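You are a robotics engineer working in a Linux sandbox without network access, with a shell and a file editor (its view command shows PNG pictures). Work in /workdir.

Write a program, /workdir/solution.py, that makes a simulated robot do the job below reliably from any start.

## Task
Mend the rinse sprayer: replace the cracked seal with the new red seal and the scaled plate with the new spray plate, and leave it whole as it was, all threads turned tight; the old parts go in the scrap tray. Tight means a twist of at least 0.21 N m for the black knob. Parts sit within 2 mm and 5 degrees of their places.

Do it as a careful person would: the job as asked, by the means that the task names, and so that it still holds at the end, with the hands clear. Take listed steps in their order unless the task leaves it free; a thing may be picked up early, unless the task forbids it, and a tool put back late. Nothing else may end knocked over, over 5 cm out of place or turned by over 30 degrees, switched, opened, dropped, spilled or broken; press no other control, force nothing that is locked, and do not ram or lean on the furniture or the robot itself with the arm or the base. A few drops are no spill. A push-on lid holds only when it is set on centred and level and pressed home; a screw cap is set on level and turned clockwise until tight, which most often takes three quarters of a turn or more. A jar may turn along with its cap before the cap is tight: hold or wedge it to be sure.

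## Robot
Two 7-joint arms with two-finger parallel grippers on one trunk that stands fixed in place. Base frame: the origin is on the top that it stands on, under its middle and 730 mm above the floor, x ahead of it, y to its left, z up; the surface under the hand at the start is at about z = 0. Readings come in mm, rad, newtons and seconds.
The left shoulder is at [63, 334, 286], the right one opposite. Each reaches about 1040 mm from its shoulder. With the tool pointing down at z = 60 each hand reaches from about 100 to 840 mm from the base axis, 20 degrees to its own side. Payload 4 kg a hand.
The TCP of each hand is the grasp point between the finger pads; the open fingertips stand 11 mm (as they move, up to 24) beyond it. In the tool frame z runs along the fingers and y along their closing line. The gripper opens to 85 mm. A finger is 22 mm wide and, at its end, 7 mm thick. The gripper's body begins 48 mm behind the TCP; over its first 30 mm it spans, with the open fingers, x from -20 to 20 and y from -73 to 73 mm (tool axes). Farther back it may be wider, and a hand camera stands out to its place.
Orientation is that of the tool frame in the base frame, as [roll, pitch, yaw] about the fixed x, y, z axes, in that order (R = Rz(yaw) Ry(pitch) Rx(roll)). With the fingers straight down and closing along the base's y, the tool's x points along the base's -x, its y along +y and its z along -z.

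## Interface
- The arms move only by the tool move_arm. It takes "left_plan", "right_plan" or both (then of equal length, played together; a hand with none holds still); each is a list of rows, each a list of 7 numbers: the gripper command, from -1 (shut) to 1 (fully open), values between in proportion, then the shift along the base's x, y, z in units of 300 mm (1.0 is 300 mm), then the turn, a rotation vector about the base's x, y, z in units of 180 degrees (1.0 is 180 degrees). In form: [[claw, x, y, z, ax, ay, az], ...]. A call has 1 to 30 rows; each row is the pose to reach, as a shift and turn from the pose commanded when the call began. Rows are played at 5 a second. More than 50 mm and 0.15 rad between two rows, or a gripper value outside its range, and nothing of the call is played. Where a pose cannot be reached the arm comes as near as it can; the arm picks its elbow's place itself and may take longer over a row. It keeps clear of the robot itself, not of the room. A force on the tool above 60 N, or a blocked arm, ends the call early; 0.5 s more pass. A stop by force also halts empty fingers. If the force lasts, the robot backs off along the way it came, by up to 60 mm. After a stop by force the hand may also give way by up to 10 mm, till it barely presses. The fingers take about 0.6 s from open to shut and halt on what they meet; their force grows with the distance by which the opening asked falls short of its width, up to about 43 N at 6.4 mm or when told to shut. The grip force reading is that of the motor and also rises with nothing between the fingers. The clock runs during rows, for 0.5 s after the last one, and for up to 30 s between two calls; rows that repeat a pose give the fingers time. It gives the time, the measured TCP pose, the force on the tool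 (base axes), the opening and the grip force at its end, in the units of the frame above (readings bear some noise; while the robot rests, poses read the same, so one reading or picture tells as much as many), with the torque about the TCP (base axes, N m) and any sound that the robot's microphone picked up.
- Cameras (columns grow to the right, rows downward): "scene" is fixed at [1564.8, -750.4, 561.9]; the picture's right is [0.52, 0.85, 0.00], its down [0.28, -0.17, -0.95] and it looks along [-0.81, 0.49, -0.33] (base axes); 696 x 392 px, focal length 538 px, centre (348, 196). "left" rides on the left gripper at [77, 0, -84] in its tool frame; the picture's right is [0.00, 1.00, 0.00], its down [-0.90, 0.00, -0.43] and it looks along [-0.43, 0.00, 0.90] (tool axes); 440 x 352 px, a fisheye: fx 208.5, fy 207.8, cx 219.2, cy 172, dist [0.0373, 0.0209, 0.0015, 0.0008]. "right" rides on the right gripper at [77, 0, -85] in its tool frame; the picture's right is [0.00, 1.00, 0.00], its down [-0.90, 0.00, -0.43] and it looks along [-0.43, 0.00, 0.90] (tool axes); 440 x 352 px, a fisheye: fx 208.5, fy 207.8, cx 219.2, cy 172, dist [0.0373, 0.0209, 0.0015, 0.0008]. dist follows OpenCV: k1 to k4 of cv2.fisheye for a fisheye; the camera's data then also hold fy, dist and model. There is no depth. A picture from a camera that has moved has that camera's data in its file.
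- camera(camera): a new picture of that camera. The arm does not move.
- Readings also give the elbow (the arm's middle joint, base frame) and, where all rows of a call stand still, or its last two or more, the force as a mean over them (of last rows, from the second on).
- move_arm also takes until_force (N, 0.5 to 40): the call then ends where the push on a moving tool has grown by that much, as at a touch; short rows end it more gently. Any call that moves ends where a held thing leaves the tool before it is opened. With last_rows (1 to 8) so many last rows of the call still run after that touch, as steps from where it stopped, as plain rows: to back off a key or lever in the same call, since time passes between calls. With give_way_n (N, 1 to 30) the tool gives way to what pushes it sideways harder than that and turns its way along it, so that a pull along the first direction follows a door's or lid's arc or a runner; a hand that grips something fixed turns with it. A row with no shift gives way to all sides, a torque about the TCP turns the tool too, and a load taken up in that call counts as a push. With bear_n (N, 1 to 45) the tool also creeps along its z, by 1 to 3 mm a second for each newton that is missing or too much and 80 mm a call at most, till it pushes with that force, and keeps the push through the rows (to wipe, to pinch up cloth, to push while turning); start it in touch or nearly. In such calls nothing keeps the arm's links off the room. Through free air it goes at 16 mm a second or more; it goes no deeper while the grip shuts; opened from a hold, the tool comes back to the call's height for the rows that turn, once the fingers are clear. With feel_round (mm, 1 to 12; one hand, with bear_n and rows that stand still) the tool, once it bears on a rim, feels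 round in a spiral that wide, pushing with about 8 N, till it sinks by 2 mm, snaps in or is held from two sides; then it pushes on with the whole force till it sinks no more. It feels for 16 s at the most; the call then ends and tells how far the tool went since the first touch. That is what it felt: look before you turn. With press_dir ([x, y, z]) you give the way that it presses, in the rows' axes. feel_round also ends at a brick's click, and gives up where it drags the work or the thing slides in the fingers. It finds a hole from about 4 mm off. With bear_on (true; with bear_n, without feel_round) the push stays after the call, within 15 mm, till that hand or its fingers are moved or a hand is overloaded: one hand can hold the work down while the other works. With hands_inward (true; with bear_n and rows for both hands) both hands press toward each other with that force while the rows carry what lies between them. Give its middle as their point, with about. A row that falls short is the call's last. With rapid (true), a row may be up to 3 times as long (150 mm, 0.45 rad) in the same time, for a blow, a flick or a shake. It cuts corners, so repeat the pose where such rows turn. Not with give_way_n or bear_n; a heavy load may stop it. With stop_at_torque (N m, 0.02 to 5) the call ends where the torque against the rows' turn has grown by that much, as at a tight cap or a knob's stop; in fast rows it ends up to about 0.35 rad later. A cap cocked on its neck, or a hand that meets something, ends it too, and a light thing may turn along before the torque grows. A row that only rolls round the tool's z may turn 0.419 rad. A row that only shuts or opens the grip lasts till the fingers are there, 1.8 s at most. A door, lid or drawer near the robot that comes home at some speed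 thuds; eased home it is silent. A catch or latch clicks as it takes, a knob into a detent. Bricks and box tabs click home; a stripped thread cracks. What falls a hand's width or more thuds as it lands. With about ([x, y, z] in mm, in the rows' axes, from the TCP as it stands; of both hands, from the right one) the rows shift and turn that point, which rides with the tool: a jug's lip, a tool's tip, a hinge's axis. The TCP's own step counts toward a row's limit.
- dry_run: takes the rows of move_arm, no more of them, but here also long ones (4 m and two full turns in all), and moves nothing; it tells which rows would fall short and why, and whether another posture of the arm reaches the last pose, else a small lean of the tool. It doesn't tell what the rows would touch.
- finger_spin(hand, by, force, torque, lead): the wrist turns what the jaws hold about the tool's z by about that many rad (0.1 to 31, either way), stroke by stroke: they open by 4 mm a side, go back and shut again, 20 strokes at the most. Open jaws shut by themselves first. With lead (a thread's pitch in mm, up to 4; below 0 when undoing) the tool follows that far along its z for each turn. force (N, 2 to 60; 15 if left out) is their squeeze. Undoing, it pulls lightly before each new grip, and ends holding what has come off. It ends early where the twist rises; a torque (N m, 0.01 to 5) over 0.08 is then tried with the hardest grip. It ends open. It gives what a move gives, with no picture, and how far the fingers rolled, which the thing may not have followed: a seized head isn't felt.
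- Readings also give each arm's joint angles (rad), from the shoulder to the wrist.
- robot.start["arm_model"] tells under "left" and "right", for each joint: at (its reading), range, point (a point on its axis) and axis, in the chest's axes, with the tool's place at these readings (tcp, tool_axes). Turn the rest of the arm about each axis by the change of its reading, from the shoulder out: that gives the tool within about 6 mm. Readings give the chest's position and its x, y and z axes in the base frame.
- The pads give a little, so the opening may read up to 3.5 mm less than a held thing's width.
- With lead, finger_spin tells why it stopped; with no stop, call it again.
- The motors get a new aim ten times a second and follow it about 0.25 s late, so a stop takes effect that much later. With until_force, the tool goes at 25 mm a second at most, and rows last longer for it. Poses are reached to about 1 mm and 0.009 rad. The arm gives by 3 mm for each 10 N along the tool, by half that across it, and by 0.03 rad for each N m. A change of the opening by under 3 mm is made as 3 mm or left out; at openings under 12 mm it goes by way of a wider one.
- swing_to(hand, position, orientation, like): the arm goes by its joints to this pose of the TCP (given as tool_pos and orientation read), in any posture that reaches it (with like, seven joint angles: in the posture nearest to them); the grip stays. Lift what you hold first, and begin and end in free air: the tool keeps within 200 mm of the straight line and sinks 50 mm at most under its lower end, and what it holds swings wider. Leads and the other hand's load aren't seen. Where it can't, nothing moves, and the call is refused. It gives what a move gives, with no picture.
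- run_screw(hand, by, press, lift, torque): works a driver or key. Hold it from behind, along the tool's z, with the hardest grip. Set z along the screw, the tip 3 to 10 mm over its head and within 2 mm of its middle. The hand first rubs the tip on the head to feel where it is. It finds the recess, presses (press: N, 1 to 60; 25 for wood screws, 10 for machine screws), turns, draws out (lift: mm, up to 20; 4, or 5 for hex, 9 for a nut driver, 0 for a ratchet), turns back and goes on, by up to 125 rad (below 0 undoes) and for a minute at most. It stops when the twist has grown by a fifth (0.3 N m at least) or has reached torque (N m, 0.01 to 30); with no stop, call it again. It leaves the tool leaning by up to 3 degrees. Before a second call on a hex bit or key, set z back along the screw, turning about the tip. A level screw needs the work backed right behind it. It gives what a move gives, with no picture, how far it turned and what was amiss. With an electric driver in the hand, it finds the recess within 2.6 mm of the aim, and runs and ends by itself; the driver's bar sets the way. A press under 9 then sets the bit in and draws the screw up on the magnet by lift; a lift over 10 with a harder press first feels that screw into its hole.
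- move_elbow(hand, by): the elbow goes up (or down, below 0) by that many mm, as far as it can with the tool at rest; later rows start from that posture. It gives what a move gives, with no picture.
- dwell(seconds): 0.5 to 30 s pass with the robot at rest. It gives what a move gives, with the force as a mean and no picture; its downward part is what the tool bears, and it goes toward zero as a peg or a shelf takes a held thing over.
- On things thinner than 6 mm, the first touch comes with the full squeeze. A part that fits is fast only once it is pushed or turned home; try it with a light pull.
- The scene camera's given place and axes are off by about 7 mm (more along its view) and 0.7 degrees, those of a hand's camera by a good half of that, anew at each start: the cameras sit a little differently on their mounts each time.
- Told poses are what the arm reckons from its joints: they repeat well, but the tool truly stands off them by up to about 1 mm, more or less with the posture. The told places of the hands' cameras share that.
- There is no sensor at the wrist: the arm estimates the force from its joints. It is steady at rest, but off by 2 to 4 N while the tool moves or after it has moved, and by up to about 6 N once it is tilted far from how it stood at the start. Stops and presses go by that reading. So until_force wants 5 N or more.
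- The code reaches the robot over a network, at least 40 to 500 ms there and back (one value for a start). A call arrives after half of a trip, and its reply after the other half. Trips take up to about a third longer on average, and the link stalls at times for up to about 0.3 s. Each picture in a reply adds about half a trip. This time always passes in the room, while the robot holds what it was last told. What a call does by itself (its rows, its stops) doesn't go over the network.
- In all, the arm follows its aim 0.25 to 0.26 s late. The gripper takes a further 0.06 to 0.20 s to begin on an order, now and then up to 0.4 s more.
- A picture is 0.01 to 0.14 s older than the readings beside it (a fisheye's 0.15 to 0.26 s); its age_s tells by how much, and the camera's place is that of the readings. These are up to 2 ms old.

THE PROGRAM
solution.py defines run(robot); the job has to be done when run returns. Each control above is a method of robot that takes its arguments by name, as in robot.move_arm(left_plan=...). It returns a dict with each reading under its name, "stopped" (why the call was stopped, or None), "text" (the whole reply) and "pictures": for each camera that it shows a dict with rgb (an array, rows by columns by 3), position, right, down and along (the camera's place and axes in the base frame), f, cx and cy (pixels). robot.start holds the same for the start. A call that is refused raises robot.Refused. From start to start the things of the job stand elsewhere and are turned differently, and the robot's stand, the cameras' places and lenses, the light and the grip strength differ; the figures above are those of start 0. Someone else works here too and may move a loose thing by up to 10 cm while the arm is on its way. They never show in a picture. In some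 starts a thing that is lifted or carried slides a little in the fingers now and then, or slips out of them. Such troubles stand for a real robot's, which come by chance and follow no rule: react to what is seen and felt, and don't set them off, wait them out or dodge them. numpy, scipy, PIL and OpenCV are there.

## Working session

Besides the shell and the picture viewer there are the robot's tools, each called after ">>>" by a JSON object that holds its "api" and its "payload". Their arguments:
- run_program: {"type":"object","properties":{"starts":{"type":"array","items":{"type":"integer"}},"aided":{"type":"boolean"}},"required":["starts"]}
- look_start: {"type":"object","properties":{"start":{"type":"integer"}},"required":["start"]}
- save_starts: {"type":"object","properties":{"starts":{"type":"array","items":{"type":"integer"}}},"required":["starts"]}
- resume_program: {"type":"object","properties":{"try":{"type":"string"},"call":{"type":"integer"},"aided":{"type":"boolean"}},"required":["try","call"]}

Start 0 reads:
t: 0.0
left_tool_pos: [458.8, 31.3, 394.6]
left_orientation: [-3.14, 0.0, 3.141]
left_wrist_force: [0.0, 0.0, 0.0]
left_wrist_torque: [0.0, 0.0, 0.0]
left_grip_width: 85.2
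left_gripper_force: 0.0
left_joint angles: [0.585, 0.463, -0.106, 0.979, 0.047, 1.702, 2.47]
left_elbow: [219.1, 231.1, 663.0]
right_tool_pos: [332.2, -317.9, 378.4]
right_orientation: [-3.14, 0.0, 3.142]
right_wrist_force: [0.0, 0.0, 0.0]
right_wrist_torque: [0.0, 0.0, 0.0]
right_grip_width: 85.2
right_gripper_force: 0.0
right_joint angles: [1.611, -0.422, 1.045, 1.745, 0.365, 1.616, 2.552]
right_elbow: [75.0, -497.2, 671.9]
chest position: [-0.2, -0.1, 285.9]
chest axes: [[1.0, -0.0004, 0.0], [0.0004, 1.0, 0.0], [0.0, 0.0, 1.0]]
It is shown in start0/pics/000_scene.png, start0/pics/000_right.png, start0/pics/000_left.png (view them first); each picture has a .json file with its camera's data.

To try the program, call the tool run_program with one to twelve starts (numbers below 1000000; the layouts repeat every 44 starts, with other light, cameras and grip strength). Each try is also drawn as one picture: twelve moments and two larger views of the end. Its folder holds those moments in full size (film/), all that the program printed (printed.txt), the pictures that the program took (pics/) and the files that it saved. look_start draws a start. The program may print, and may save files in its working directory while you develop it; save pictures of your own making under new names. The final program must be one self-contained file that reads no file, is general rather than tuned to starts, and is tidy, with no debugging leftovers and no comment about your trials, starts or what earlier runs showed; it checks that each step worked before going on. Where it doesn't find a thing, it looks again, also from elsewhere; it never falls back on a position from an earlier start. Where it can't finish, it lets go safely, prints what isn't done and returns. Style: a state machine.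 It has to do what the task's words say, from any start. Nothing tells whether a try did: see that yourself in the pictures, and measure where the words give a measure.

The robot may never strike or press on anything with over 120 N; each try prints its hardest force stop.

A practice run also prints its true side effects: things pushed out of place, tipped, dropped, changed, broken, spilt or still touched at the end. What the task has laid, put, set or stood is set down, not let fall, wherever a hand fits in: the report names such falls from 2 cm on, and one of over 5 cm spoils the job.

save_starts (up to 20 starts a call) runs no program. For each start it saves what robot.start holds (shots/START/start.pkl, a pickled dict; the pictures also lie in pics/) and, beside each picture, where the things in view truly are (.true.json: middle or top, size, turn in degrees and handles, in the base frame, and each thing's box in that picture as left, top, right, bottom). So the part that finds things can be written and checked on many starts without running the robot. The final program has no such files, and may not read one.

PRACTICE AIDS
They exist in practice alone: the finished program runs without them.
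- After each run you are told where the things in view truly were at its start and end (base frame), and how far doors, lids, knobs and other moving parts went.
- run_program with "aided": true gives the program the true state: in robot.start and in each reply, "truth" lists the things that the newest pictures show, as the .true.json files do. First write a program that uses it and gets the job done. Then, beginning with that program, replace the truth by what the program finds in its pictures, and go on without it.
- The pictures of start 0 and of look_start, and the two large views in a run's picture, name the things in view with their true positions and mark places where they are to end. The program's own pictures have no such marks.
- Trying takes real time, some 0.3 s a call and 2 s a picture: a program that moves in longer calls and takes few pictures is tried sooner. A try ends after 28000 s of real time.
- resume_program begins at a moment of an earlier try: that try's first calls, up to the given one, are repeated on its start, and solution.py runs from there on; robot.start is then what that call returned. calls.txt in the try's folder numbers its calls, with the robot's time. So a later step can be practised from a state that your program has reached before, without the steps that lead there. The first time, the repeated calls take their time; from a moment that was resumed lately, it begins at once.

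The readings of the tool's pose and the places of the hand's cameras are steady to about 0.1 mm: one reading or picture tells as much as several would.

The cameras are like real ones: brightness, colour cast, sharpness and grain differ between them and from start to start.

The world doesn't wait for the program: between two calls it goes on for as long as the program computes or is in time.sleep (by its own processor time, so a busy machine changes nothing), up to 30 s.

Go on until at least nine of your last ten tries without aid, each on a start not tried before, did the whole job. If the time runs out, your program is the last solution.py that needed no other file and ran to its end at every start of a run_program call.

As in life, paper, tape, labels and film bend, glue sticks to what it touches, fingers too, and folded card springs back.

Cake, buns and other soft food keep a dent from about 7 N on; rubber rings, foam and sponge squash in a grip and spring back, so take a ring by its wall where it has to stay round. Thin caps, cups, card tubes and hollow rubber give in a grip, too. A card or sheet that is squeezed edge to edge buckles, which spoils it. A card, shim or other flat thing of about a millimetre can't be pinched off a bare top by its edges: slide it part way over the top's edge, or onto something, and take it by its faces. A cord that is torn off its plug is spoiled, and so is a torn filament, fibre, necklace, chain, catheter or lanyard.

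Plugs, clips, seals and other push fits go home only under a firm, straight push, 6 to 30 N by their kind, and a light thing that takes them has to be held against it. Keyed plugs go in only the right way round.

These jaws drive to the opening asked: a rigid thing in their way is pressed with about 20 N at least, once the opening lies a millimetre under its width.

```bash
cd /workdir; ls -laR . | head -50; for f in start0/pics/*.json; do echo $f; cat $f; echo; done; nproc; free -g; python3 -c "import cv2, scipy, numpy; print(cv2.__version__, scipy.__version__, numpy.__version__)"
```

```text
.:
total 16
drwxr-xr-x  4 agent agent 4096 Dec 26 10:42 .
drwxr-xr-x 22 root  root  4096 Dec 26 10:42 ..
drwxr-xr-x  2 agent agent 4096 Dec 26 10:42 pics
drwxr-xr-x  3 agent agent 4096 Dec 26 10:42 start0

./pics:
total 8
drwxr-xr-x 2 agent agent 4096 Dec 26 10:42 .
drwxr-xr-x 4 agent agent 4096 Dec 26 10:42 ..

./start0:
total 12
drwxr-xr-x 3 agent agent 4096 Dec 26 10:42 .
drwxr-xr-x 4 agent agent 4096 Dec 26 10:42 ..
drwxr-xr-x 2 agent agent 4096 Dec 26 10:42 pics

./start0/pics:
total 872
drwxr-xr-x 2 agent agent   4096 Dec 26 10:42 .
drwxr-xr-x 3 agent agent   4096 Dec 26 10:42 ..
-rw-r--r-- 1 agent agent    268 Jan  1  1970 000_left.json
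-rw-r--r-- 1 agent agent 249987 Jan  1  1970 000_left.png
-rw-r--r-- 1 agent agent    264 Jan  1  1970 000_right.json
-rw-r--r-- 1 agent agent 194834 Jan  1  1970 000_right.png
-rw-r--r-- 1 agent agent    195 Jan  1  1970 000_scene.json
-rw-r--r-- 1 agent agent 420598 Jan  1  1970 000_scene.png
start0/pics/000_left.json
{"position": [381.8, 31.3, 479.4], "right": [0.0023, 1.0, -0.0006], "down": [0.9022, -0.0019, 0.4312], "along": [0.4312, -0.0015, -0.9022], "f": 208.5, "cx": 219.2, "cy": 172.0, "fy": 207.8, "dist": [0.0373, 0.0209, 0.0015, 0.0008], "model": "fisheye", "age_s": 0.201}
start0/pics/000_right.json
{"position": [256.1, -318.0, 463.3], "right": [0.0004, 1.0, -0.001], "down": [0.9029, 0.0, 0.4299], "along": [0.4299, -0.001, -0.9029], "f": 208.5, "cx": 219.2, "cy": 172.0, "fy": 207.8, "dist": [0.0373, 0.0209, 0.0015, 0.0008], "model": "fisheye", "age_s": 0.225}
start0/pics/000_scene.json
{"position": [1564.8, -750.4, 561.9], "right": [0.5216, 0.8532, 0.0], "down": [0.2776, -0.1697, -0.9456], "along": [-0.8068, 0.4932, -0.3254], "f": 538.5, "cx": 348.0, "cy": 196.0, "age_s": 0.07}
2
               total        used        free      shared  buff/cache   available
Mem:               3           0           3           0           0           3
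Swap:              0           0           0
4.12.0 1.16.1 2.3.5
```

View /workdir/start0/pics/000_scene.png

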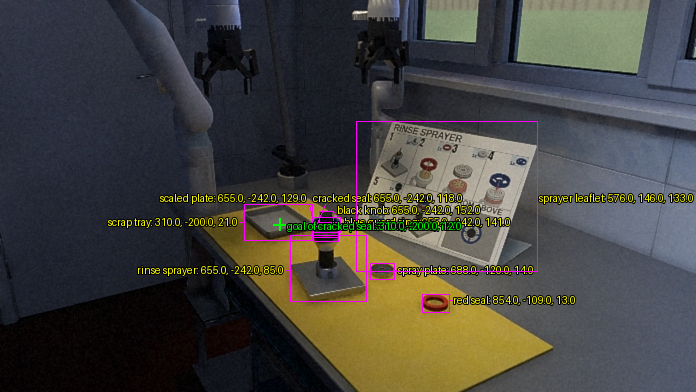

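View /workdir/start0/pics/000_right.png

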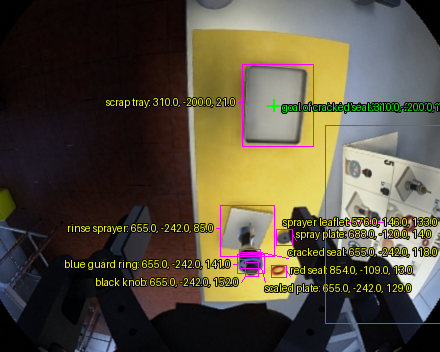

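View /workdir/start0/pics/000_left.png

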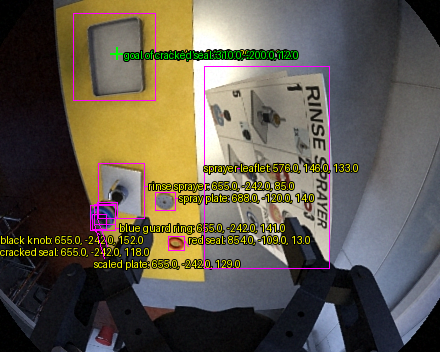

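>>> {"api": "save_starts", "payload": {"starts": [0,1,2,3,4,5,6,7,8,9,10,11,12,13,14,15,16,17,18,19]}}

```text
shots/0: start.pkl, pics/000_scene.true.json, pics/000_right.true.json, pics/000_left.true.json
shots/1: start.pkl, pics/000_scene.true.json, pics/000_right.true.json, pics/000_left.true.json
shots/2: start.pkl, pics/000_scene.true.json, pics/000_right.true.json, pics/000_left.true.json
shots/3: start.pkl, pics/000_scene.true.json, pics/000_right.true.json, pics/000_left.true.json
shots/4: start.pkl, pics/000_scene.true.json, pics/000_right.true.json, pics/000_left.true.json
shots/5: start.pkl, pics/000_scene.true.json, pics/000_right.true.json, pics/000_left.true.json
shots/6: start.pkl, pics/000_scene.true.json, pics/000_right.true.json, pics/000_left.true.json
shots/7: start.pkl, pics/000_scene.true.json, pics/000_right.true.json, pics/000_left.true.json
shots/8: start.pkl, pics/000_scene.true.json, pics/000_right.true.json, pics/000_left.true.json
shots/9: start.pkl, pics/000_scene.true.json, pics/000_right.true.json, pics/000_left.true.json
shots/10: start.pkl, pics/000_scene.true.json, pics/000_right.true.json, pics/000_left.true.json
shots/11: start.pkl, pics/000_scene.true.json, pics/000_right.true.json, pics/000_left.true.json
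shots/12: start.pkl, pics/000_scene.true.json, pics/000_right.true.json, pics/000_left.true.json
shots/13: start.pkl, pics/000_scene.true.json, pics/000_right.true.json, pics/000_left.true.json
shots/14: start.pkl, pics/000_scene.true.json, pics/000_right.true.json, pics/000_left.true.json
shots/15: start.pkl, pics/000_scene.true.json, pics/000_right.true.json, pics/000_left.true.json
shots/16: start.pkl, pics/000_scene.true.json, pics/000_right.true.json, pics/000_left.true.json
shots/17: start.pkl, pics/000_scene.true.json, pics/000_right.true.json, pics/000_left.true.json
shots/18: start.pkl, pics/000_scene.true.json, pics/000_right.true.json, pics/000_left.true.json
shots/19: start.pkl, pics/000_scene.true.json, pics/000_right.true.json, pics/000_left.true.json
```

>>> {"api": "save_starts", "payload": {"starts": [20,21,22,23,24,25,26,27,28,29,30,31,32,33,34,35,36,37,38,39]}}

```text
shots/20: start.pkl, pics/000_scene.true.json, pics/000_right.true.json, pics/000_left.true.json
shots/21: start.pkl, pics/000_scene.true.json, pics/000_right.true.json, pics/000_left.true.json
shots/22: start.pkl, pics/000_scene.true.json, pics/000_right.true.json, pics/000_left.true.json
shots/23: start.pkl, pics/000_scene.true.json, pics/000_right.true.json, pics/000_left.true.json
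shots/24: start.pkl, pics/000_scene.true.json, pics/000_right.true.json, pics/000_left.true.json
shots/25: start.pkl, pics/000_scene.true.json, pics/000_right.true.json, pics/000_left.true.json
shots/26: start.pkl, pics/000_scene.true.json, pics/000_right.true.json, pics/000_left.true.json
shots/27: start.pkl, pics/000_scene.true.json, pics/000_right.true.json, pics/000_left.true.json
shots/28: start.pkl, pics/000_scene.true.json, pics/000_right.true.json, pics/000_left.true.json
shots/29: start.pkl, pics/000_scene.true.json, pics/000_right.true.json, pics/000_left.true.json
shots/30: start.pkl, pics/000_scene.true.json, pics/000_right.true.json, pics/000_left.true.json
shots/31: start.pkl, pics/000_scene.true.json, pics/000_right.true.json, pics/000_left.true.json
shots/32: start.pkl, pics/000_scene.true.json, pics/000_right.true.json, pics/000_left.true.json
shots/33: start.pkl, pics/000_scene.true.json, pics/000_right.true.json, pics/000_left.true.json
shots/34: start.pkl, pics/000_scene.true.json, pics/000_right.true.json, pics/000_left.true.json
shots/35: start.pkl, pics/000_scene.true.json, pics/000_right.true.json, pics/000_left.true.json
shots/36: start.pkl, pics/000_scene.true.json, pics/000_right.true.json, pics/000_left.true.json
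shots/37: start.pkl, pics/000_scene.true.json, pics/000_right.true.json, pics/000_left.true.json
shots/38: start.pkl, pics/000_scene.true.json, pics/000_right.true.json, pics/000_left.true.json
shots/39: start.pkl, pics/000_scene.true.json, pics/000_right.true.json, pics/000_left.true.json
```

```bash
cd /workdir; ls -la shots/0 shots/0/pics; cat shots/0/pics/000_scene.true.json; echo; python3 -c "
import pickle
s=pickle.load(open('shots/0/start.pkl','rb'))
for k,v in s.items():
    if k=='pictures':
        for c,p in v.items(): print(c,{a:(b if a!='rgb' else b.shape) for a,b in p.items()})
    else: print(k,':',v)
"
```

```text
shots/0:
total 1724
drwxr-xr-x  3 agent agent    4096 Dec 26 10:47 .
drwxr-xr-x 42 agent agent    4096 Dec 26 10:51 ..
drwxr-xr-x  2 agent agent    4096 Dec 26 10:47 pics
-rw-r--r--  1 agent agent 1752652 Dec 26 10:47 start.pkl

shots/0/pics:
total 900
drwxr-xr-x 2 agent agent   4096 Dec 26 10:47 .
drwxr-xr-x 3 agent agent   4096 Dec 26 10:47 ..
-rw-r--r-- 1 agent agent    268 Jan  1  1970 000_left.json
-rw-r--r-- 1 agent agent 252919 Jan  1  1970 000_left.png
-rw-r--r-- 1 agent agent   1641 Jan  1  1970 000_left.true.json
-rw-r--r-- 1 agent agent    264 Jan  1  1970 000_right.json
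-rw-r--r-- 1 agent agent 190289 Jan  1  1970 000_right.png
-rw-r--r-- 1 agent agent   1648 Jan  1  1970 000_right.true.json
-rw-r--r-- 1 agent agent    195 Jan  1  1970 000_scene.json
-rw-r--r-- 1 agent agent 440557 Jan  1  1970 000_scene.png
-rw-r--r-- 1 agent agent   1649 Jan  1  1970 000_scene.true.json
{"time_s": 0.0, "things": [{"name": "rinse sprayer", "centre": [655.0, -242.0, 85.0], "size": [150.0, 120.0, 153.0], "yaw": -11.0, "tilt": 0, "foot_top_z": [8.0, 161.0], "box": [290, 235, 366, 301]}, {"name": "red seal", "centre": [854.0, -109.0, 13.0], "size": [50.0, 50.0, 10.0], "yaw": 71.0, "tilt": 0, "foot_top_z": [8.0, 18.0], "box": [422, 294, 449, 312]}, {"name": "spray plate", "centre": [688.0, -120.0, 14.0], "size": [50.0, 50.0, 12.0], "yaw": -89.0, "tilt": 0, "foot_top_z": [8.0, 20.0], "box": [370, 263, 394, 279]}, {"name": "blue guard ring", "centre": [655.0, -242.0, 141.0], "size": [58.0, 58.0, 12.0], "yaw": -11.0, "tilt": 0, "foot_top_z": [135.0, 147.0], "box": [312, 217, 340, 232]}, {"name": "black knob", "centre": [655.0, -242.0, 152.0], "size": [28.0, 28.0, 25.0], "yaw": -11.0, "tilt": 0, "foot_top_z": [140.0, 165.0], "box": [319, 211, 333, 225]}, {"name": "cracked seal", "centre": [655.0, -242.0, 118.0], "size": [50.0, 50.0, 10.0], "yaw": -11.0, "tilt": 0, "foot_top_z": [113.0, 123.0], "box": [313, 232, 338, 241]}, {"name": "scaled plate", "centre": [655.0, -242.0, 129.0], "size": [50.0, 50.0, 12.0], "yaw": -11.0, "tilt": 0, "foot_top_z": [123.0, 135.0], "box": [313, 222, 338, 237]}, {"name": "scrap tray", "top": [310.0, -200.0, 12.0], "size": [164.0, 124.0], "yaw": 0.0}, {"name": "sprayer leaflet", "centre": [576.0, 146.0, 133.0], "size": [420.0, 193.0, 265.0], "yaw": 16.0, "tilt": 0, "foot_top_z": [0.0, 265.0], "box": [356, 121, 537, 271]}, {"name": "scrap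 tray", "centre": [310.0, -200.0, 21.0], "size": [170.0, 130.0, 25.0], "yaw": 0.0, "tilt": 0, "foot_top_z": [8.0, 33.0], "box": [244, 204, 312, 240]}]}
stopped : None
text : t: 0.0
left_tool_pos: [458.8, 31.3, 394.6]
left_orientation: [-3.14, 0.0, 3.141]
left_wrist_force: [0.0, 0.0, 0.0]
left_wrist_torque: [0.0, 0.0, 0.0]
left_grip_width: 85.2
left_gripper_force: 0.0
left_joint angles: [0.585, 0.463, -0.106, 0.979, 0.047, 1.702, 2.47]
left_elbow: [219.1, 231.1, 663.0]
right_tool_pos: [332.2, -317.9, 378.4]
right_orientation: [-3.14, 0.0, 3.142]
right_wrist_force: [0.0, 0.0, 0.0]
right_wrist_torque: [0.0, 0.0, 0.0]
right_grip_width: 85.2
right_gripper_force: 0.0
right_joint angles: [1.611, -0.422, 1.045, 1.745, 0.365, 1.616, 2.552]
right_elbow: [75.0, -497.2, 671.9]
chest position: [-0.2, -0.1, 285.9]
chest axes: [[1.0, -0.0004, 0.0], [0.0004, 1.0, 0.0], [0.0, 0.0, 1.0]]
t : 0.0
left_tool_pos : [458.8, 31.3, 394.6]
left_orientation : [-3.14, 0.0, 3.141]
left_wrist_force : [0.0, 0.0, 0.0]
left_wrist_torque : [0.0, 0.0, 0.0]
left_grip_width : 85.2
left_gripper_force : 0.0
left_joint angles : [0.585, 0.463, -0.106, 0.979, 0.047, 1.702, 2.47]
left_elbow : [219.1, 231.1, 663.0]
right_tool_pos : [332.2, -317.9, 378.4]
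right_orientation : [-3.14, 0.0, 3.142]
right_wrist_force : [0.0, 0.0, 0.0]
right_wrist_torque : [0.0, 0.0, 0.0]
right_grip_width : 85.2
right_gripper_force : 0.0
right_joint angles : [1.611, -0.422, 1.045, 1.745, 0.365, 1.616, 2.552]
right_elbow : [75.0, -497.2, 671.9]
chest position : [-0.2, -0.1, 285.9]
chest axes : [[1.0, -0.0004, 0.0], [0.0004, 1.0, 0.0], [0.0, 0.0, 1.0]]
scene {'position': array([1564.8, -750.4,  561.9]), 'right': array([0.5216, 0.8532, 0.    ]), 'down': array([ 0.2776, -0.1697, -0.9456]), 'along': array([-0.8068,  0.4932, -0.3254]), 'f': 538.5, 'cx': 348.0, 'cy': 196.0, 'age_s': 0.07, 'rgb': (392, 696, 3)}
right {'position': array([ 256.1, -318. ,  463.3]), 'right': array([ 4.e-04,  1.e+00, -1.e-03]), 'down': array([0.9029, 0.    , 0.4299]), 'along': array([ 0.4299, -0.001 , -0.9029]), 'f': 208.5, 'cx': 219.2, 'cy': 172.0, 'fy': 207.8, 'dist': array([0.0373, 0.0209, 0.0015, 0.0008]), 'model': 'fisheye', 'age_s': 0.225, 'rgb': (352, 440, 3)}
left {'position': array([381.8,  31.3, 479.4]), 'right': array([ 2.3e-03,  1.0e+00, -6.0e-04]), 'down': array([ 0.9022, -0.0019,  0.4312]), 'along': array([ 0.4312, -0.0015, -0.9022]), 'f': 208.5, 'cx': 219.2, 'cy': 172.0, 'fy': 207.8, 'dist': array([0.0373, 0.0209, 0.0015, 0.0008]), 'model': 'fisheye', 'age_s': 0.201, 'rgb': (352, 440, 3)}
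arm_model : {'left': {'at': [0.58399, 0.46251, -0.10612, 0.97896, 0.04695, 1.701, 2.46894], 'range': [[-3.05433, 3.05433], [-2.19911, 2.19911], [-3.05433, 3.05433], [0.03491, 2.53073], [-3.05433, 3.05433], [-2.04204, 2.04204], [-3.05433, 3.05433]], 'point': [[60.0, 330.0, -128.3], [63.0, 334.5, 0.0], [144.8, 288.1, 188.3], [219.1, 231.4, 376.9], [376.7, 97.6, 404.5], [458.7, 32.1, 418.4], [458.7, 31.7, 251.0]], 'axis': [[0.0, 0.0, -1.0], [0.5513, 0.8343, 0.0], [0.3722, -0.246, 0.895], [0.6273, 0.7773, -0.0473], [0.7753, -0.6178, 0.1311], [0.6232, 0.782, -0.0007], [0.0006, -0.0013, -1.0]], 'slides': [False, False, False, False, False, False, False], 'tcp': [458.8, 31.5, 108.9], 'tool_axes': [[-1.0, 0.0003, -0.0006], [0.0003, 1.0, -0.0013], [0.0006, -0.0013, -1.0]]}, 'right': {'at': [1.61111, -0.42289, 1.04493, 1.74568, 0.36408, 1.61635, 2.55237], 'range': [[-3.05433, 3.05433], [-2.19911, 2.19911], [-3.05433, 3.05433], [0.03491, 2.53073], [-3.05433, 3.05433], [-2.04204, 2.04204], [-3.05433, 3.05433]], 'point': [[60.0, -330.0, -128.3], [65.4, -329.8, 0.0], [75.2, -415.8, 191.9], [75.3, -497.1, 386.0], [244.9, -376.3, 397.5], [332.7, -317.3, 402.1], [332.5, -317.4, 234.7]], 'axis': [[0.0, 0.0, 1.0], [-0.9992, -0.0403, 0.0], [-0.0166, 0.41, -0.9119], [-0.5334, 0.7678, 0.3549], [-0.8299, -0.5562, -0.0441], [-0.5567, 0.8307, -0.001], [0.0007, 0.0016, 1.0]], 'slides': [False, False, False, False, False, False, False], 'tcp': [332.4, -317.6, 92.6], 'tool_axes': [[-1.0, -0.0011, 0.0007], [-0.0011, 1.0, -0.0016], [-0.0007, -0.0016, -1.0]]}}
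```

>>> {"api": "save_starts", "payload": {"starts": [40,41,42,43]}}

```text
shots/40: start.pkl, pics/000_scene.true.json, pics/000_right.true.json, pics/000_left.true.json
shots/41: start.pkl, pics/000_scene.true.json, pics/000_right.true.json, pics/000_left.true.json
shots/42: start.pkl, pics/000_scene.true.json, pics/000_right.true.json, pics/000_left.true.json
shots/43: start.pkl, pics/000_scene.true.json, pics/000_right.true.json, pics/000_left.true.json
```

```bash
cd /workdir; cat > lay.py <<'E'
import json,pickle,glob,sys
for s in range(44):
    try: d=json.load(open(f'shots/{s}/pics/000_scene.true.json'))
    except: continue
    st=pickle.load(open(f'shots/{s}/start.pkl','rb'))
    th={}
    for c in ['scene','left','right']:
        for t in json.load(open(f'shots/{s}/pics/000_{c}.true.json'))['things']:
            if 'centre' in t: th[t['name']]=t
    print(s,' | '.join(f"{n.split()[-1] if n not in('red seal','spray plate','scaled plate','cracked seal') else n[:3]} {[int(v) for v in th[n]['centre']]} {int(th[n]['yaw'])}" for n in ['rinse sprayer','red seal','spray plate','scrap tray','sprayer leaflet'] if n in th), [n for n in th if n not in ['rinse sprayer','red seal','spray plate','scrap tray','sprayer leaflet','blue guard ring','black knob','cracked seal','scaled plate']], [int(v) for v in st['left_tool_pos']],[int(v) for v in st['right_tool_pos']])
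E
python3 lay.py
python3 -c "
import json
S={}
for s in range(40):
    for t in json.load(open(f'shots/{s}/pics/000_scene.true.json'))['things']:
        if 'centre' in t: S.setdefault(t['name'],set()).add((tuple(t['size']),tuple(t['foot_top_z'])))
for k,v in S.items(): print(k,v)
"
```

```text
0 sprayer [655, -242, 85] -11 | red [854, -109, 13] 71 | spr [688, -120, 14] -89 | tray [310, -200, 21] 0 | leaflet [576, 146, 133] 16 [] [458, 31, 394] [332, -317, 378]
1 sprayer [630, 267, 85] -148 | red [588, 109, 13] -179 | spr [429, 148, 14] 47 | leaflet [525, -133, 133] 171 [] [424, 471, 417] [459, -29, 378]
2 sprayer [426, 36, 85] 103 | red [586, 273, 13] 63 | spr [424, 169, 14] 99 | tray [500, -290, 21] 90 | leaflet [177, -16, 133] 91 ['yellow prep board'] [480, 252, 326] [358, -110, 359]
3 sprayer [519, 54, 85] 27 | red [715, 94, 13] -7 | spr [440, 185, 14] -26 | leaflet [283, 299, 133] 44 ['yellow prep board'] [456, 295, 355] [499, -336, 354]
4 sprayer [515, 58, 85] 23 | red [724, 80, 13] 101 | spr [638, 201, 14] 71 | tray [283, -129, 21] 45 | leaflet [325, 342, 133] 48 ['yellow prep board'] [447, 308, 343] [373, -335, 342]
5 sprayer [447, -3, 85] 94 | red [654, 140, 13] -142 | spr [413, 132, 14] 51 | tray [500, -290, 21] 90 | leaflet [182, 15, 133] 93 ['yellow prep board'] [338, 164, 408] [436, -145, 339]
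6 sprayer [609, 210, 85] 129 | red [395, 362, 13] -166 | spr [383, 244, 14] -129 | leaflet [516, -131, 133] 174 ['yellow prep board'] [348, 299, 401] [376, 20, 297]
7 sprayer [443, -41, 85] 62 | red [586, -69, 13] -115 | spr [439, 112, 14] -48 | tray [492, -380, 21] 90 | leaflet [180, -22, 133] 90 ['yellow prep board'] [367, 75, 371] [407, -213, 385]
8 sprayer [478, -14, 85] 130 | red [541, 261, 13] 109 | spr [399, 259, 14] 160 | tray [493, -257, 21] 90 | leaflet [187, 63, 133] 92 ['yellow prep board'] [423, 180, 339] [421, -184, 380]
9 sprayer [486, 173, 85] 71 | red [634, 274, 13] -2 | spr [570, 369, 14] 53 | tray [489, -173, 21] 90 | leaflet [202, 45, 133] 90 ['yellow prep board'] [368, 274, 362] [455, -62, 381]
10 sprayer [570, 240, 85] -153 | red [392, 97, 13] -46 | spr [401, 277, 14] 41 | leaflet [534, -138, 133] -173 [] [414, 353, 416] [459, -23, 373]
11 sprayer [494, -88, 85] 111 | red [617, 241, 13] -123 | spr [438, 49, 14] -162 | leaflet [184, 34, 133] 93 ['yellow prep board'] [362, 100, 348] [343, -153, 417]
12 sprayer [420, 97, 85] 115 | red [584, 145, 13] 132 | spr [592, 348, 14] 20 | tray [490, -226, 21] 90 | leaflet [192, 27, 133] 90 ['yellow prep board'] [499, 378, 343] [365, -87, 370]
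13 sprayer [601, 206, 85] 156 | red [406, 263, 13] 75 | spr [442, 111, 14] -160 | leaflet [505, -136, 133] 170 [] [438, 448, 355] [375, -31, 357]
14 sprayer [656, 187, 85] 154 | red [407, 78, 13] -175 | spr [483, 270, 14] -78 | leaflet [579, -130, 133] 175 [] [349, 298, 408] [372, -53, 396]
15 sprayer [554, -174, 85] -42 | red [699, -96, 13] 78 | spr [789, -320, 14] 102 | tray [303, -195, 21] 0 | leaflet [662, 122, 133] -2 [] [458, 36, 427] [325, -324, 398]
16 sprayer [659, 173, 85] 147 | red [309, 146, 13] -99 | spr [434, 134, 14] 115 | leaflet [556, -138, 133] -176 ['yellow prep board'] [443, 313, 372] [453, -72, 371]
17 sprayer [627, 255, 85] 161 | red [358, 283, 13] -161 | spr [584, 106, 14] 121 | leaflet [492, -130, 133] 172 [] [209, 635, 322] [374, -32, 387]
18 sprayer [557, -99, 85] 69 | red [644, 107, 13] 161 | spr [387, -107, 14] -109 | tray [489, -384, 21] 89 | leaflet [165, -8, 133] 87 ['yellow prep board'] [367, 81, 421] [377, -262, 356]
19 sprayer [570, 5, 85] 88 | red [608, 300, 13] 95 | spr [461, 170, 14] -141 | tray [490, -273, 21] 89 | leaflet [181, 13, 133] 96 ['yellow prep board'] [426, 173, 323] [363, -101, 388]
20 sprayer [459, 71, 85] 83 | red [589, 71, 13] 75 | spr [654, 216, 14] -170 | tray [500, -290, 21] 90 | leaflet [206, 33, 133] 90 ['yellow prep board'] [412, 204, 359] [439, -136, 344]
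21 sprayer [460, 37, 85] 141 | red [628, 260, 13] 8 | spr [437, 238, 14] 89 | tray [492, -212, 21] 90 | leaflet [185, -1, 133] 87 ['yellow prep board'] [379, 260, 383] [359, -111, 422]
22 sprayer [543, 7, 85] 100 | red [653, 194, 13] -135 | spr [420, 96, 14] -77 | tray [500, -290, 21] 90 | leaflet [201, 11, 133] 89 ['yellow prep board'] [411, 205, 385] [345, -148, 402]
23 sprayer [531, -158, 85] 110 | red [411, 100, 13] 165 | spr [495, 22, 14] 151 | tray [500, -390, 21] 90 | leaflet [187, 18, 133] 93 ['yellow prep board'] [456, 53, 385] [351, -296, 344]
24 sprayer [598, -157, 85] 3 | red [824, -251, 13] 36 | spr [772, -349, 14] -160 | tray [333, -197, 21] 0 | leaflet [609, 138, 133] 13 [] [537, 82, 362] [390, -377, 349]
25 sprayer [489, 77, 85] 96 | red [605, 244, 13] -174 | spr [506, 213, 14] 10 | tray [495, -275, 21] 90 | leaflet [181, -3, 133] 87 ['yellow prep board'] [332, 176, 406] [452, -79, 365]
26 sprayer [441, -71, 85] 78 | red [575, 117, 13] -62 | spr [569, 208, 14] 41 | tray [500, -290, 21] 90 | leaflet [173, -25, 133] 87 ['yellow prep board'] [362, 97, 363] [402, -220, 391]
27 sprayer [602, 126, 85] 161 | red [369, 316, 13] 113 | spr [321, 184, 14] -116 | leaflet [659, -123, 133] 173 ['yellow prep board'] [371, 271, 379] [369, -70, 358]
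28 sprayer [504, -54, 85] 107 | red [591, 169, 13] -89 | spr [441, 179, 14] 147 | leaflet [178, -29, 133] 92 [] [360, 108, 416] [329, -181, 422]
29 sprayer [428, 73, 85] 50 | red [583, 103, 13] -127 | spr [500, 240, 14] 59 | tray [282, -133, 21] 45 | leaflet [233, 263, 133] 43 ['yellow prep board'] [398, 229, 359] [373, -335, 359]
30 sprayer [620, 254, 85] -135 | red [313, 269, 13] -98 | spr [375, 149, 14] 6 | leaflet [620, -137, 133] 172 [] [443, 443, 366] [375, -13, 355]
31 sprayer [414, 1, 85] 102 | red [610, 65, 13] 176 | spr [514, 189, 14] 173 | tray [489, -277, 21] 90 | leaflet [183, -46, 133] 94 ['yellow prep board'] [408, 211, 335] [438, -140, 349]
32 sprayer [449, 35, 85] 15 | red [716, 152, 13] -56 | spr [585, 124, 14] -108 | leaflet [237, 259, 133] 50 ['yellow prep board'] [422, 184, 360] [499, -335, 360]
33 sprayer [609, -131, 85] 6 | red [769, -309, 13] 178 | spr [738, -169, 14] -19 | tray [335, -195, 21] 0 | leaflet [536, 133, 133] 8 [] [454, 69, 390] [358, -287, 384]
34 sprayer [473, -45, 85] 89 | red [635, 162, 13] 148 | spr [419, 120, 14] -51 | tray [500, -290, 21] 90 | leaflet [176, -21, 133] 85 ['yellow prep board'] [355, 122, 392] [465, -280, 363]
35 sprayer [515, -52, 85] 66 | red [625, 99, 13] -154 | spr [656, 236, 14] -163 | tray [500, -290, 21] 90 | leaflet [177, 20, 133] 86 ['yellow prep board'] [442, 127, 331] [430, -160, 347]
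36 sprayer [566, 265, 85] -163 | red [350, 344, 13] 155 | spr [456, 93, 14] -41 | leaflet [594, -127, 133] 171 ['yellow prep board'] [459, 427, 371] [376, 7, 297]
37 sprayer [515, 49, 85] 30 | red [726, 121, 13] 22 | spr [425, 148, 14] 128 | tray [292, -129, 21] 45 | leaflet [271, 296, 133] 46 ['yellow prep board'] [418, 190, 338] [498, -335, 337]
38 sprayer [543, 253, 85] -160 | red [350, 243, 13] 130 | spr [547, 103, 14] -161 | leaflet [574, -144, 133] 169 ['yellow prep board'] [410, 357, 404] [459, -21, 359]
39 sprayer [556, -189, 85] 41 | red [834, -128, 13] -16 | spr [706, -82, 14] 124 | tray [310, -200, 21] 0 | leaflet [629, 132, 133] -4 ['yellow prep board'] [368, 75, 390] [378, -261, 383]
40 sprayer [517, 125, 85] 77 | red [384, 285, 13] -70 | spr [660, 323, 14] -35 | tray [500, -190, 21] 90 | leaflet [175, 3, 133] 93 ['yellow prep board'] [437, 324, 330] [372, -53, 327]
41 sprayer [431, -54, 85] 110 | red [415, 84, 13] 19 | spr [564, -21, 14] 104 | tray [497, -316, 21] 91 | leaflet [189, 13, 133] 87 ['yellow prep board'] [364, 92, 423] [412, -203, 364]
42 sprayer [627, 137, 85] 146 | red [401, 336, 13] -166 | spr [324, 224, 14] 100 | leaflet [509, -138, 133] 174 ['yellow prep board'] [427, 337, 328] [371, -61, 397]
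43 sprayer [663, 187, 85] -179 | red [522, 197, 13] -102 | spr [488, 304, 14] -3 | leaflet [472, -99, 133] 180 [] [332, 318, 425] [368, -69, 399]
rinse sprayer {((150.0, 120.0, 153.0), (8.0, 161.0))}
red seal {((50.0, 50.0, 10.0), (8.0, 18.0))}
spray plate {((50.0, 50.0, 12.0), (8.0, 20.0))}
blue guard ring {((58.0, 58.0, 12.0), (135.0, 147.0))}
black knob {((28.0, 28.0, 25.0), (140.0, 165.0))}
cracked seal {((50.0, 50.0, 10.0), (113.0, 123.0))}
scaled plate {((50.0, 50.0, 12.0), (123.0, 135.0))}
sprayer leaflet {((420.0, 193.0, 265.0), (0.0, 265.0))}
scrap tray {((170.0, 130.0, 25.0), (8.0, 33.0))}
yellow prep board {((920.0, 350.0, 8.0), (0.0, 8.0))}
```

```bash
cd /workdir; mkdir -p v; cat > mont.py <<'E'
import sys,cv2,numpy as np
def mont(files,cols,out,scale=1.0,labels=None):
    ims=[cv2.imread(f) if isinstance(f,str) else f for f in files]
    ims=[cv2.resize(i,None,fx=scale,fy=scale,interpolation=cv2.INTER_CUBIC if scale>1 else cv2.INTER_AREA) for i in ims]
    h=max(i.shape[0] for i in ims); w=max(i.shape[1] for i in ims)
    rows=(len(ims)+cols-1)//cols
    M=np.zeros((rows*h,cols*w,3),np.uint8)
    for k,i in enumerate(ims):
        r,c=divmod(k,cols); M[r*h:r*h+i.shape[0],c*w:c*w+i.shape[1]]=i
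        if labels: cv2.putText(M,str(labels[k]),(c*w+3,r*h+16),cv2.FONT_HERSHEY_SIMPLEX,0.55,(0,255,0),1,cv2.LINE_AA)
    cv2.imwrite(out,M)
if __name__=='__main__':
    out,cols,scale=sys.argv[1],int(sys.argv[2]),float(sys.argv[3])
    mont(sys.argv[4:],cols,out,scale,[f.split('/')[-1][:-4] for f in sys.argv[4:]])
E
python3 -c "
from mont import *
S=[0,1,2,3,6,7,10,29,32]
mont([f'shots/{s}/pics/000_scene.png' for s in S],3,'v/a.png',0.95,S)
"
```

```text
(no output)
```

View /workdir/v/a.png

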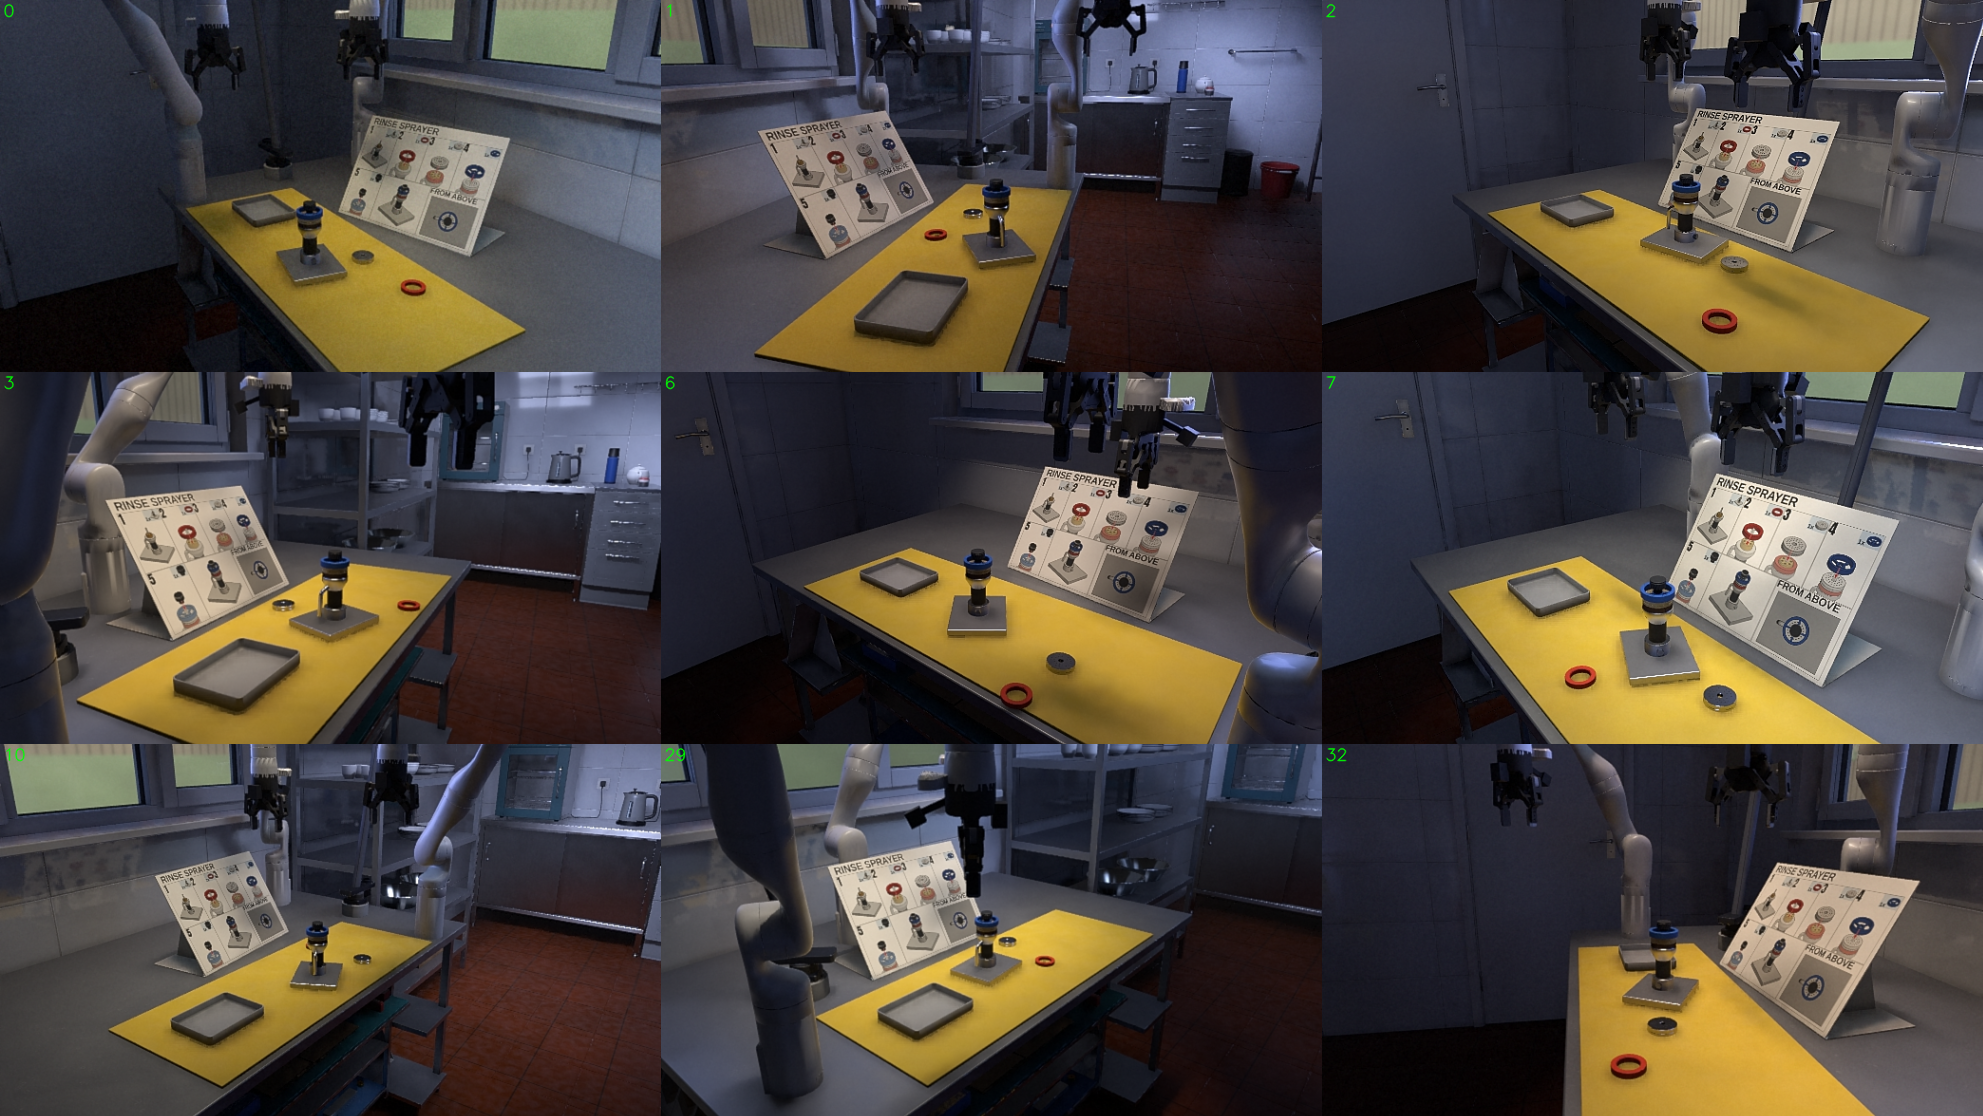

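```bash
cd /workdir; python3 -c "
from mont import *
import json
ims=[]
for s in [7,3]:
    im=cv2.imread(f'shots/{s}/pics/000_scene.png')
    t=[t for t in json.load(open(f'shots/{s}/pics/000_scene.true.json'))['things'] if t['name']=='sprayer leaflet'][0]
    l,tp,r,b=t['box']; ims.append(im[tp:b,l:r])
for s in [7,3]:
    im=cv2.imread(f'shots/{s}/pics/000_scene.png')
    t=[t for t in json.load(open(f'shots/{s}/pics/000_scene.true.json'))['things'] if t['name']=='rinse sprayer'][0]
    l,tp,r,b=t['box']; ims.append(cv2.resize(im[tp-45:b+5,l-5:r+5],None,fx=1.6,fy=1.6,interpolation=cv2.INTER_CUBIC))
mont(ims,2,'v/a.png',3)
for s in range(44):
    out=[]
    for c in ['scene','left','right']:
        out.append([t['name'] for t in json.load(open(f'shots/{s}/pics/000_{c}.true.json'))['things'] if 'top' in t and t['name']=='scrap tray'])
    tt=[(t['top'],t['yaw']) for c in ['scene','left','right'] for t in json.load(open(f'shots/{s}/pics/000_{c}.true.json'))['things'] if 'top' in t and t['name']=='scrap tray']
    bb=[(t['centre'],t['yaw']) for c in ['scene','left','right'] for t in json.load(open(f'shots/{s}/pics/000_{c}.true.json'))['things'] if t['name']=='yellow prep board' and 'centre' in t]
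    print(s,tt[:1],bb[:1],json.load(open(f'shots/{s}/pics/000_scene.json'))['position'])
"
```

```text
0 [([310.0, -200.0, 12.0], 0.0)] [] [1564.8, -750.4, 561.9]
1 [([890.0, 200.0, 12.0], -180.0)] [] [1478.3, 496.2, 402.0]
2 [([500.0, -290.0, 12.0], 90.0)] [([500.0, 10.0, 4.0], 90.0)] [1008.1, 615.2, 371.8]
3 [([301.0, -113.0, 12.0], 45.0)] [([515.0, 98.0, 4.0], 45.0)] [228.6, -782.5, 367.5]
4 [([283.0, -129.0, 12.0], 45.0)] [([496.0, 82.0, 4.0], 45.0)] [534.2, -1198.3, 439.2]
5 [([500.0, -290.0, 12.0], 90.0)] [([500.0, 10.0, 4.0], 90.0)] [884.8, -790.3, 441.4]
6 [([890.0, 200.0, 12.0], -180.0)] [([590.0, 200.0, 4.0], -180.0)] [85.0, 799.4, 479.0]
7 [([492.0, -380.0, 12.0], 90.0)] [([494.0, -80.0, 4.0], 90.0)] [886.3, 521.0, 507.7]
8 [([493.0, -257.0, 12.0], 90.0)] [([492.0, 43.0, 4.0], 90.0)] [669.0, 790.5, 362.9]
9 [([489.0, -173.0, 12.0], 90.0)] [([490.0, 127.0, 4.0], 90.0)] [1400.5, -1237.2, 531.2]
10 [([890.0, 200.0, 12.0], -180.0)] [] [1588.5, 980.6, 584.0]
11 [([500.0, -290.0, 12.0], 90.0)] [([500.0, 10.0, 4.0], 90.0)] [999.4, 964.6, 590.2]
12 [([490.0, -226.0, 12.0], 90.0)] [([491.0, 74.0, 4.0], 90.0)] [1057.4, 682.8, 505.9]
13 [([922.0, 193.0, 12.0], -180.0)] [] [-11.5, 675.7, 348.7]
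14 [([898.0, 190.0, 12.0], -180.0)] [] [-355.4, 860.6, 529.1]
15 [([303.0, -195.0, 12.0], 0.0)] [] [1529.7, -878.3, 580.4]
16 [([883.0, 192.0, 12.0], 180.0)] [([583.0, 194.0, 4.0], 180.0)] [1399.5, 1037.8, 539.0]
17 [([918.0, 191.0, 12.0], -180.0)] [] [1543.1, 443.7, 440.1]
18 [([489.0, -384.0, 12.0], 89.0)] [([493.0, -84.0, 4.0], 89.0)] [758.2, -1003.1, 356.6]
19 [([490.0, -273.0, 12.0], 89.0)] [([493.0, 27.0, 4.0], 89.0)] [911.7, 696.9, 489.9]
20 [([500.0, -290.0, 12.0], 90.0)] [([500.0, 10.0, 4.0], 90.0)] [1033.8, -804.9, 375.1]
21 [([492.0, -212.0, 12.0], 90.0)] [([491.0, 88.0, 4.0], 90.0)] [874.4, -706.9, 393.9]
22 [([500.0, -290.0, 12.0], 90.0)] [([500.0, 10.0, 4.0], 90.0)] [957.6, -751.0, 431.5]
23 [([500.0, -390.0, 12.0], 90.0)] [([500.0, -90.0, 4.0], 90.0)] [1064.7, 525.4, 441.0]
24 [([333.0, -197.0, 12.0], 0.0)] [] [1660.1, -690.9, 539.1]
25 [([495.0, -275.0, 12.0], 90.0)] [([495.0, 25.0, 4.0], 90.0)] [1259.1, 1224.6, 786.4]
26 [([500.0, -290.0, 12.0], 90.0)] [([500.0, 10.0, 4.0], 90.0)] [1097.0, 506.4, 437.1]
27 [([890.0, 200.0, 12.0], 180.0)] [([590.0, 200.0, 4.0], 180.0)] [1559.4, 854.6, 583.2]
28 [([489.0, -360.0, 12.0], 89.0)] [] [1060.2, 499.2, 413.1]
29 [([282.0, -133.0, 12.0], 45.0)] [([495.0, 78.0, 4.0], 45.0)] [338.7, -1098.9, 573.7]
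30 [([890.0, 200.0, 12.0], -180.0)] [] [-187.0, 1083.3, 394.4]
31 [([489.0, -277.0, 12.0], 90.0)] [([490.0, 23.0, 4.0], 90.0)] [1089.6, 1358.5, 505.0]
32 [([283.0, -127.0, 12.0], 45.0)] [([496.0, 85.0, 4.0], 45.0)] [1122.1, 481.6, 342.9]
33 [([335.0, -195.0, 12.0], 0.0)] [] [1267.6, -468.0, 353.0]
34 [([500.0, -290.0, 12.0], 90.0)] [([500.0, 10.0, 4.0], 90.0)] [1023.6, 483.9, 459.9]
35 [([500.0, -290.0, 12.0], 90.0)] [([500.0, 10.0, 4.0], 90.0)] [872.6, 751.0, 357.0]
36 [([890.0, 200.0, 12.0], -180.0)] [([590.0, 200.0, 4.0], -180.0)] [1290.4, 658.0, 543.1]
37 [([292.0, -129.0, 12.0], 45.0)] [([504.0, 83.0, 4.0], 45.0)] [1533.2, 393.1, 536.6]
38 [([890.0, 200.0, 12.0], 180.0)] [([590.0, 200.0, 4.0], -180.0)] [1327.7, 618.9, 480.8]
39 [([310.0, -200.0, 12.0], 0.0)] [([610.0, -200.0, 4.0], 0.0)] [1323.3, -429.5, 396.0]
40 [([500.0, -190.0, 12.0], 90.0)] [([500.0, 110.0, 4.0], 90.0)] [978.0, 1154.2, 576.4]
41 [([497.0, -316.0, 12.0], 91.0)] [([494.0, -16.0, 4.0], 91.0)] [1069.9, -781.7, 390.4]
42 [([890.0, 200.0, 12.0], 180.0)] [([590.0, 200.0, 4.0], -180.0)] [1606.6, 880.6, 443.8]
43 [([898.0, 190.0, 12.0], -180.0)] [] [-104.8, 696.7, 384.0]
```

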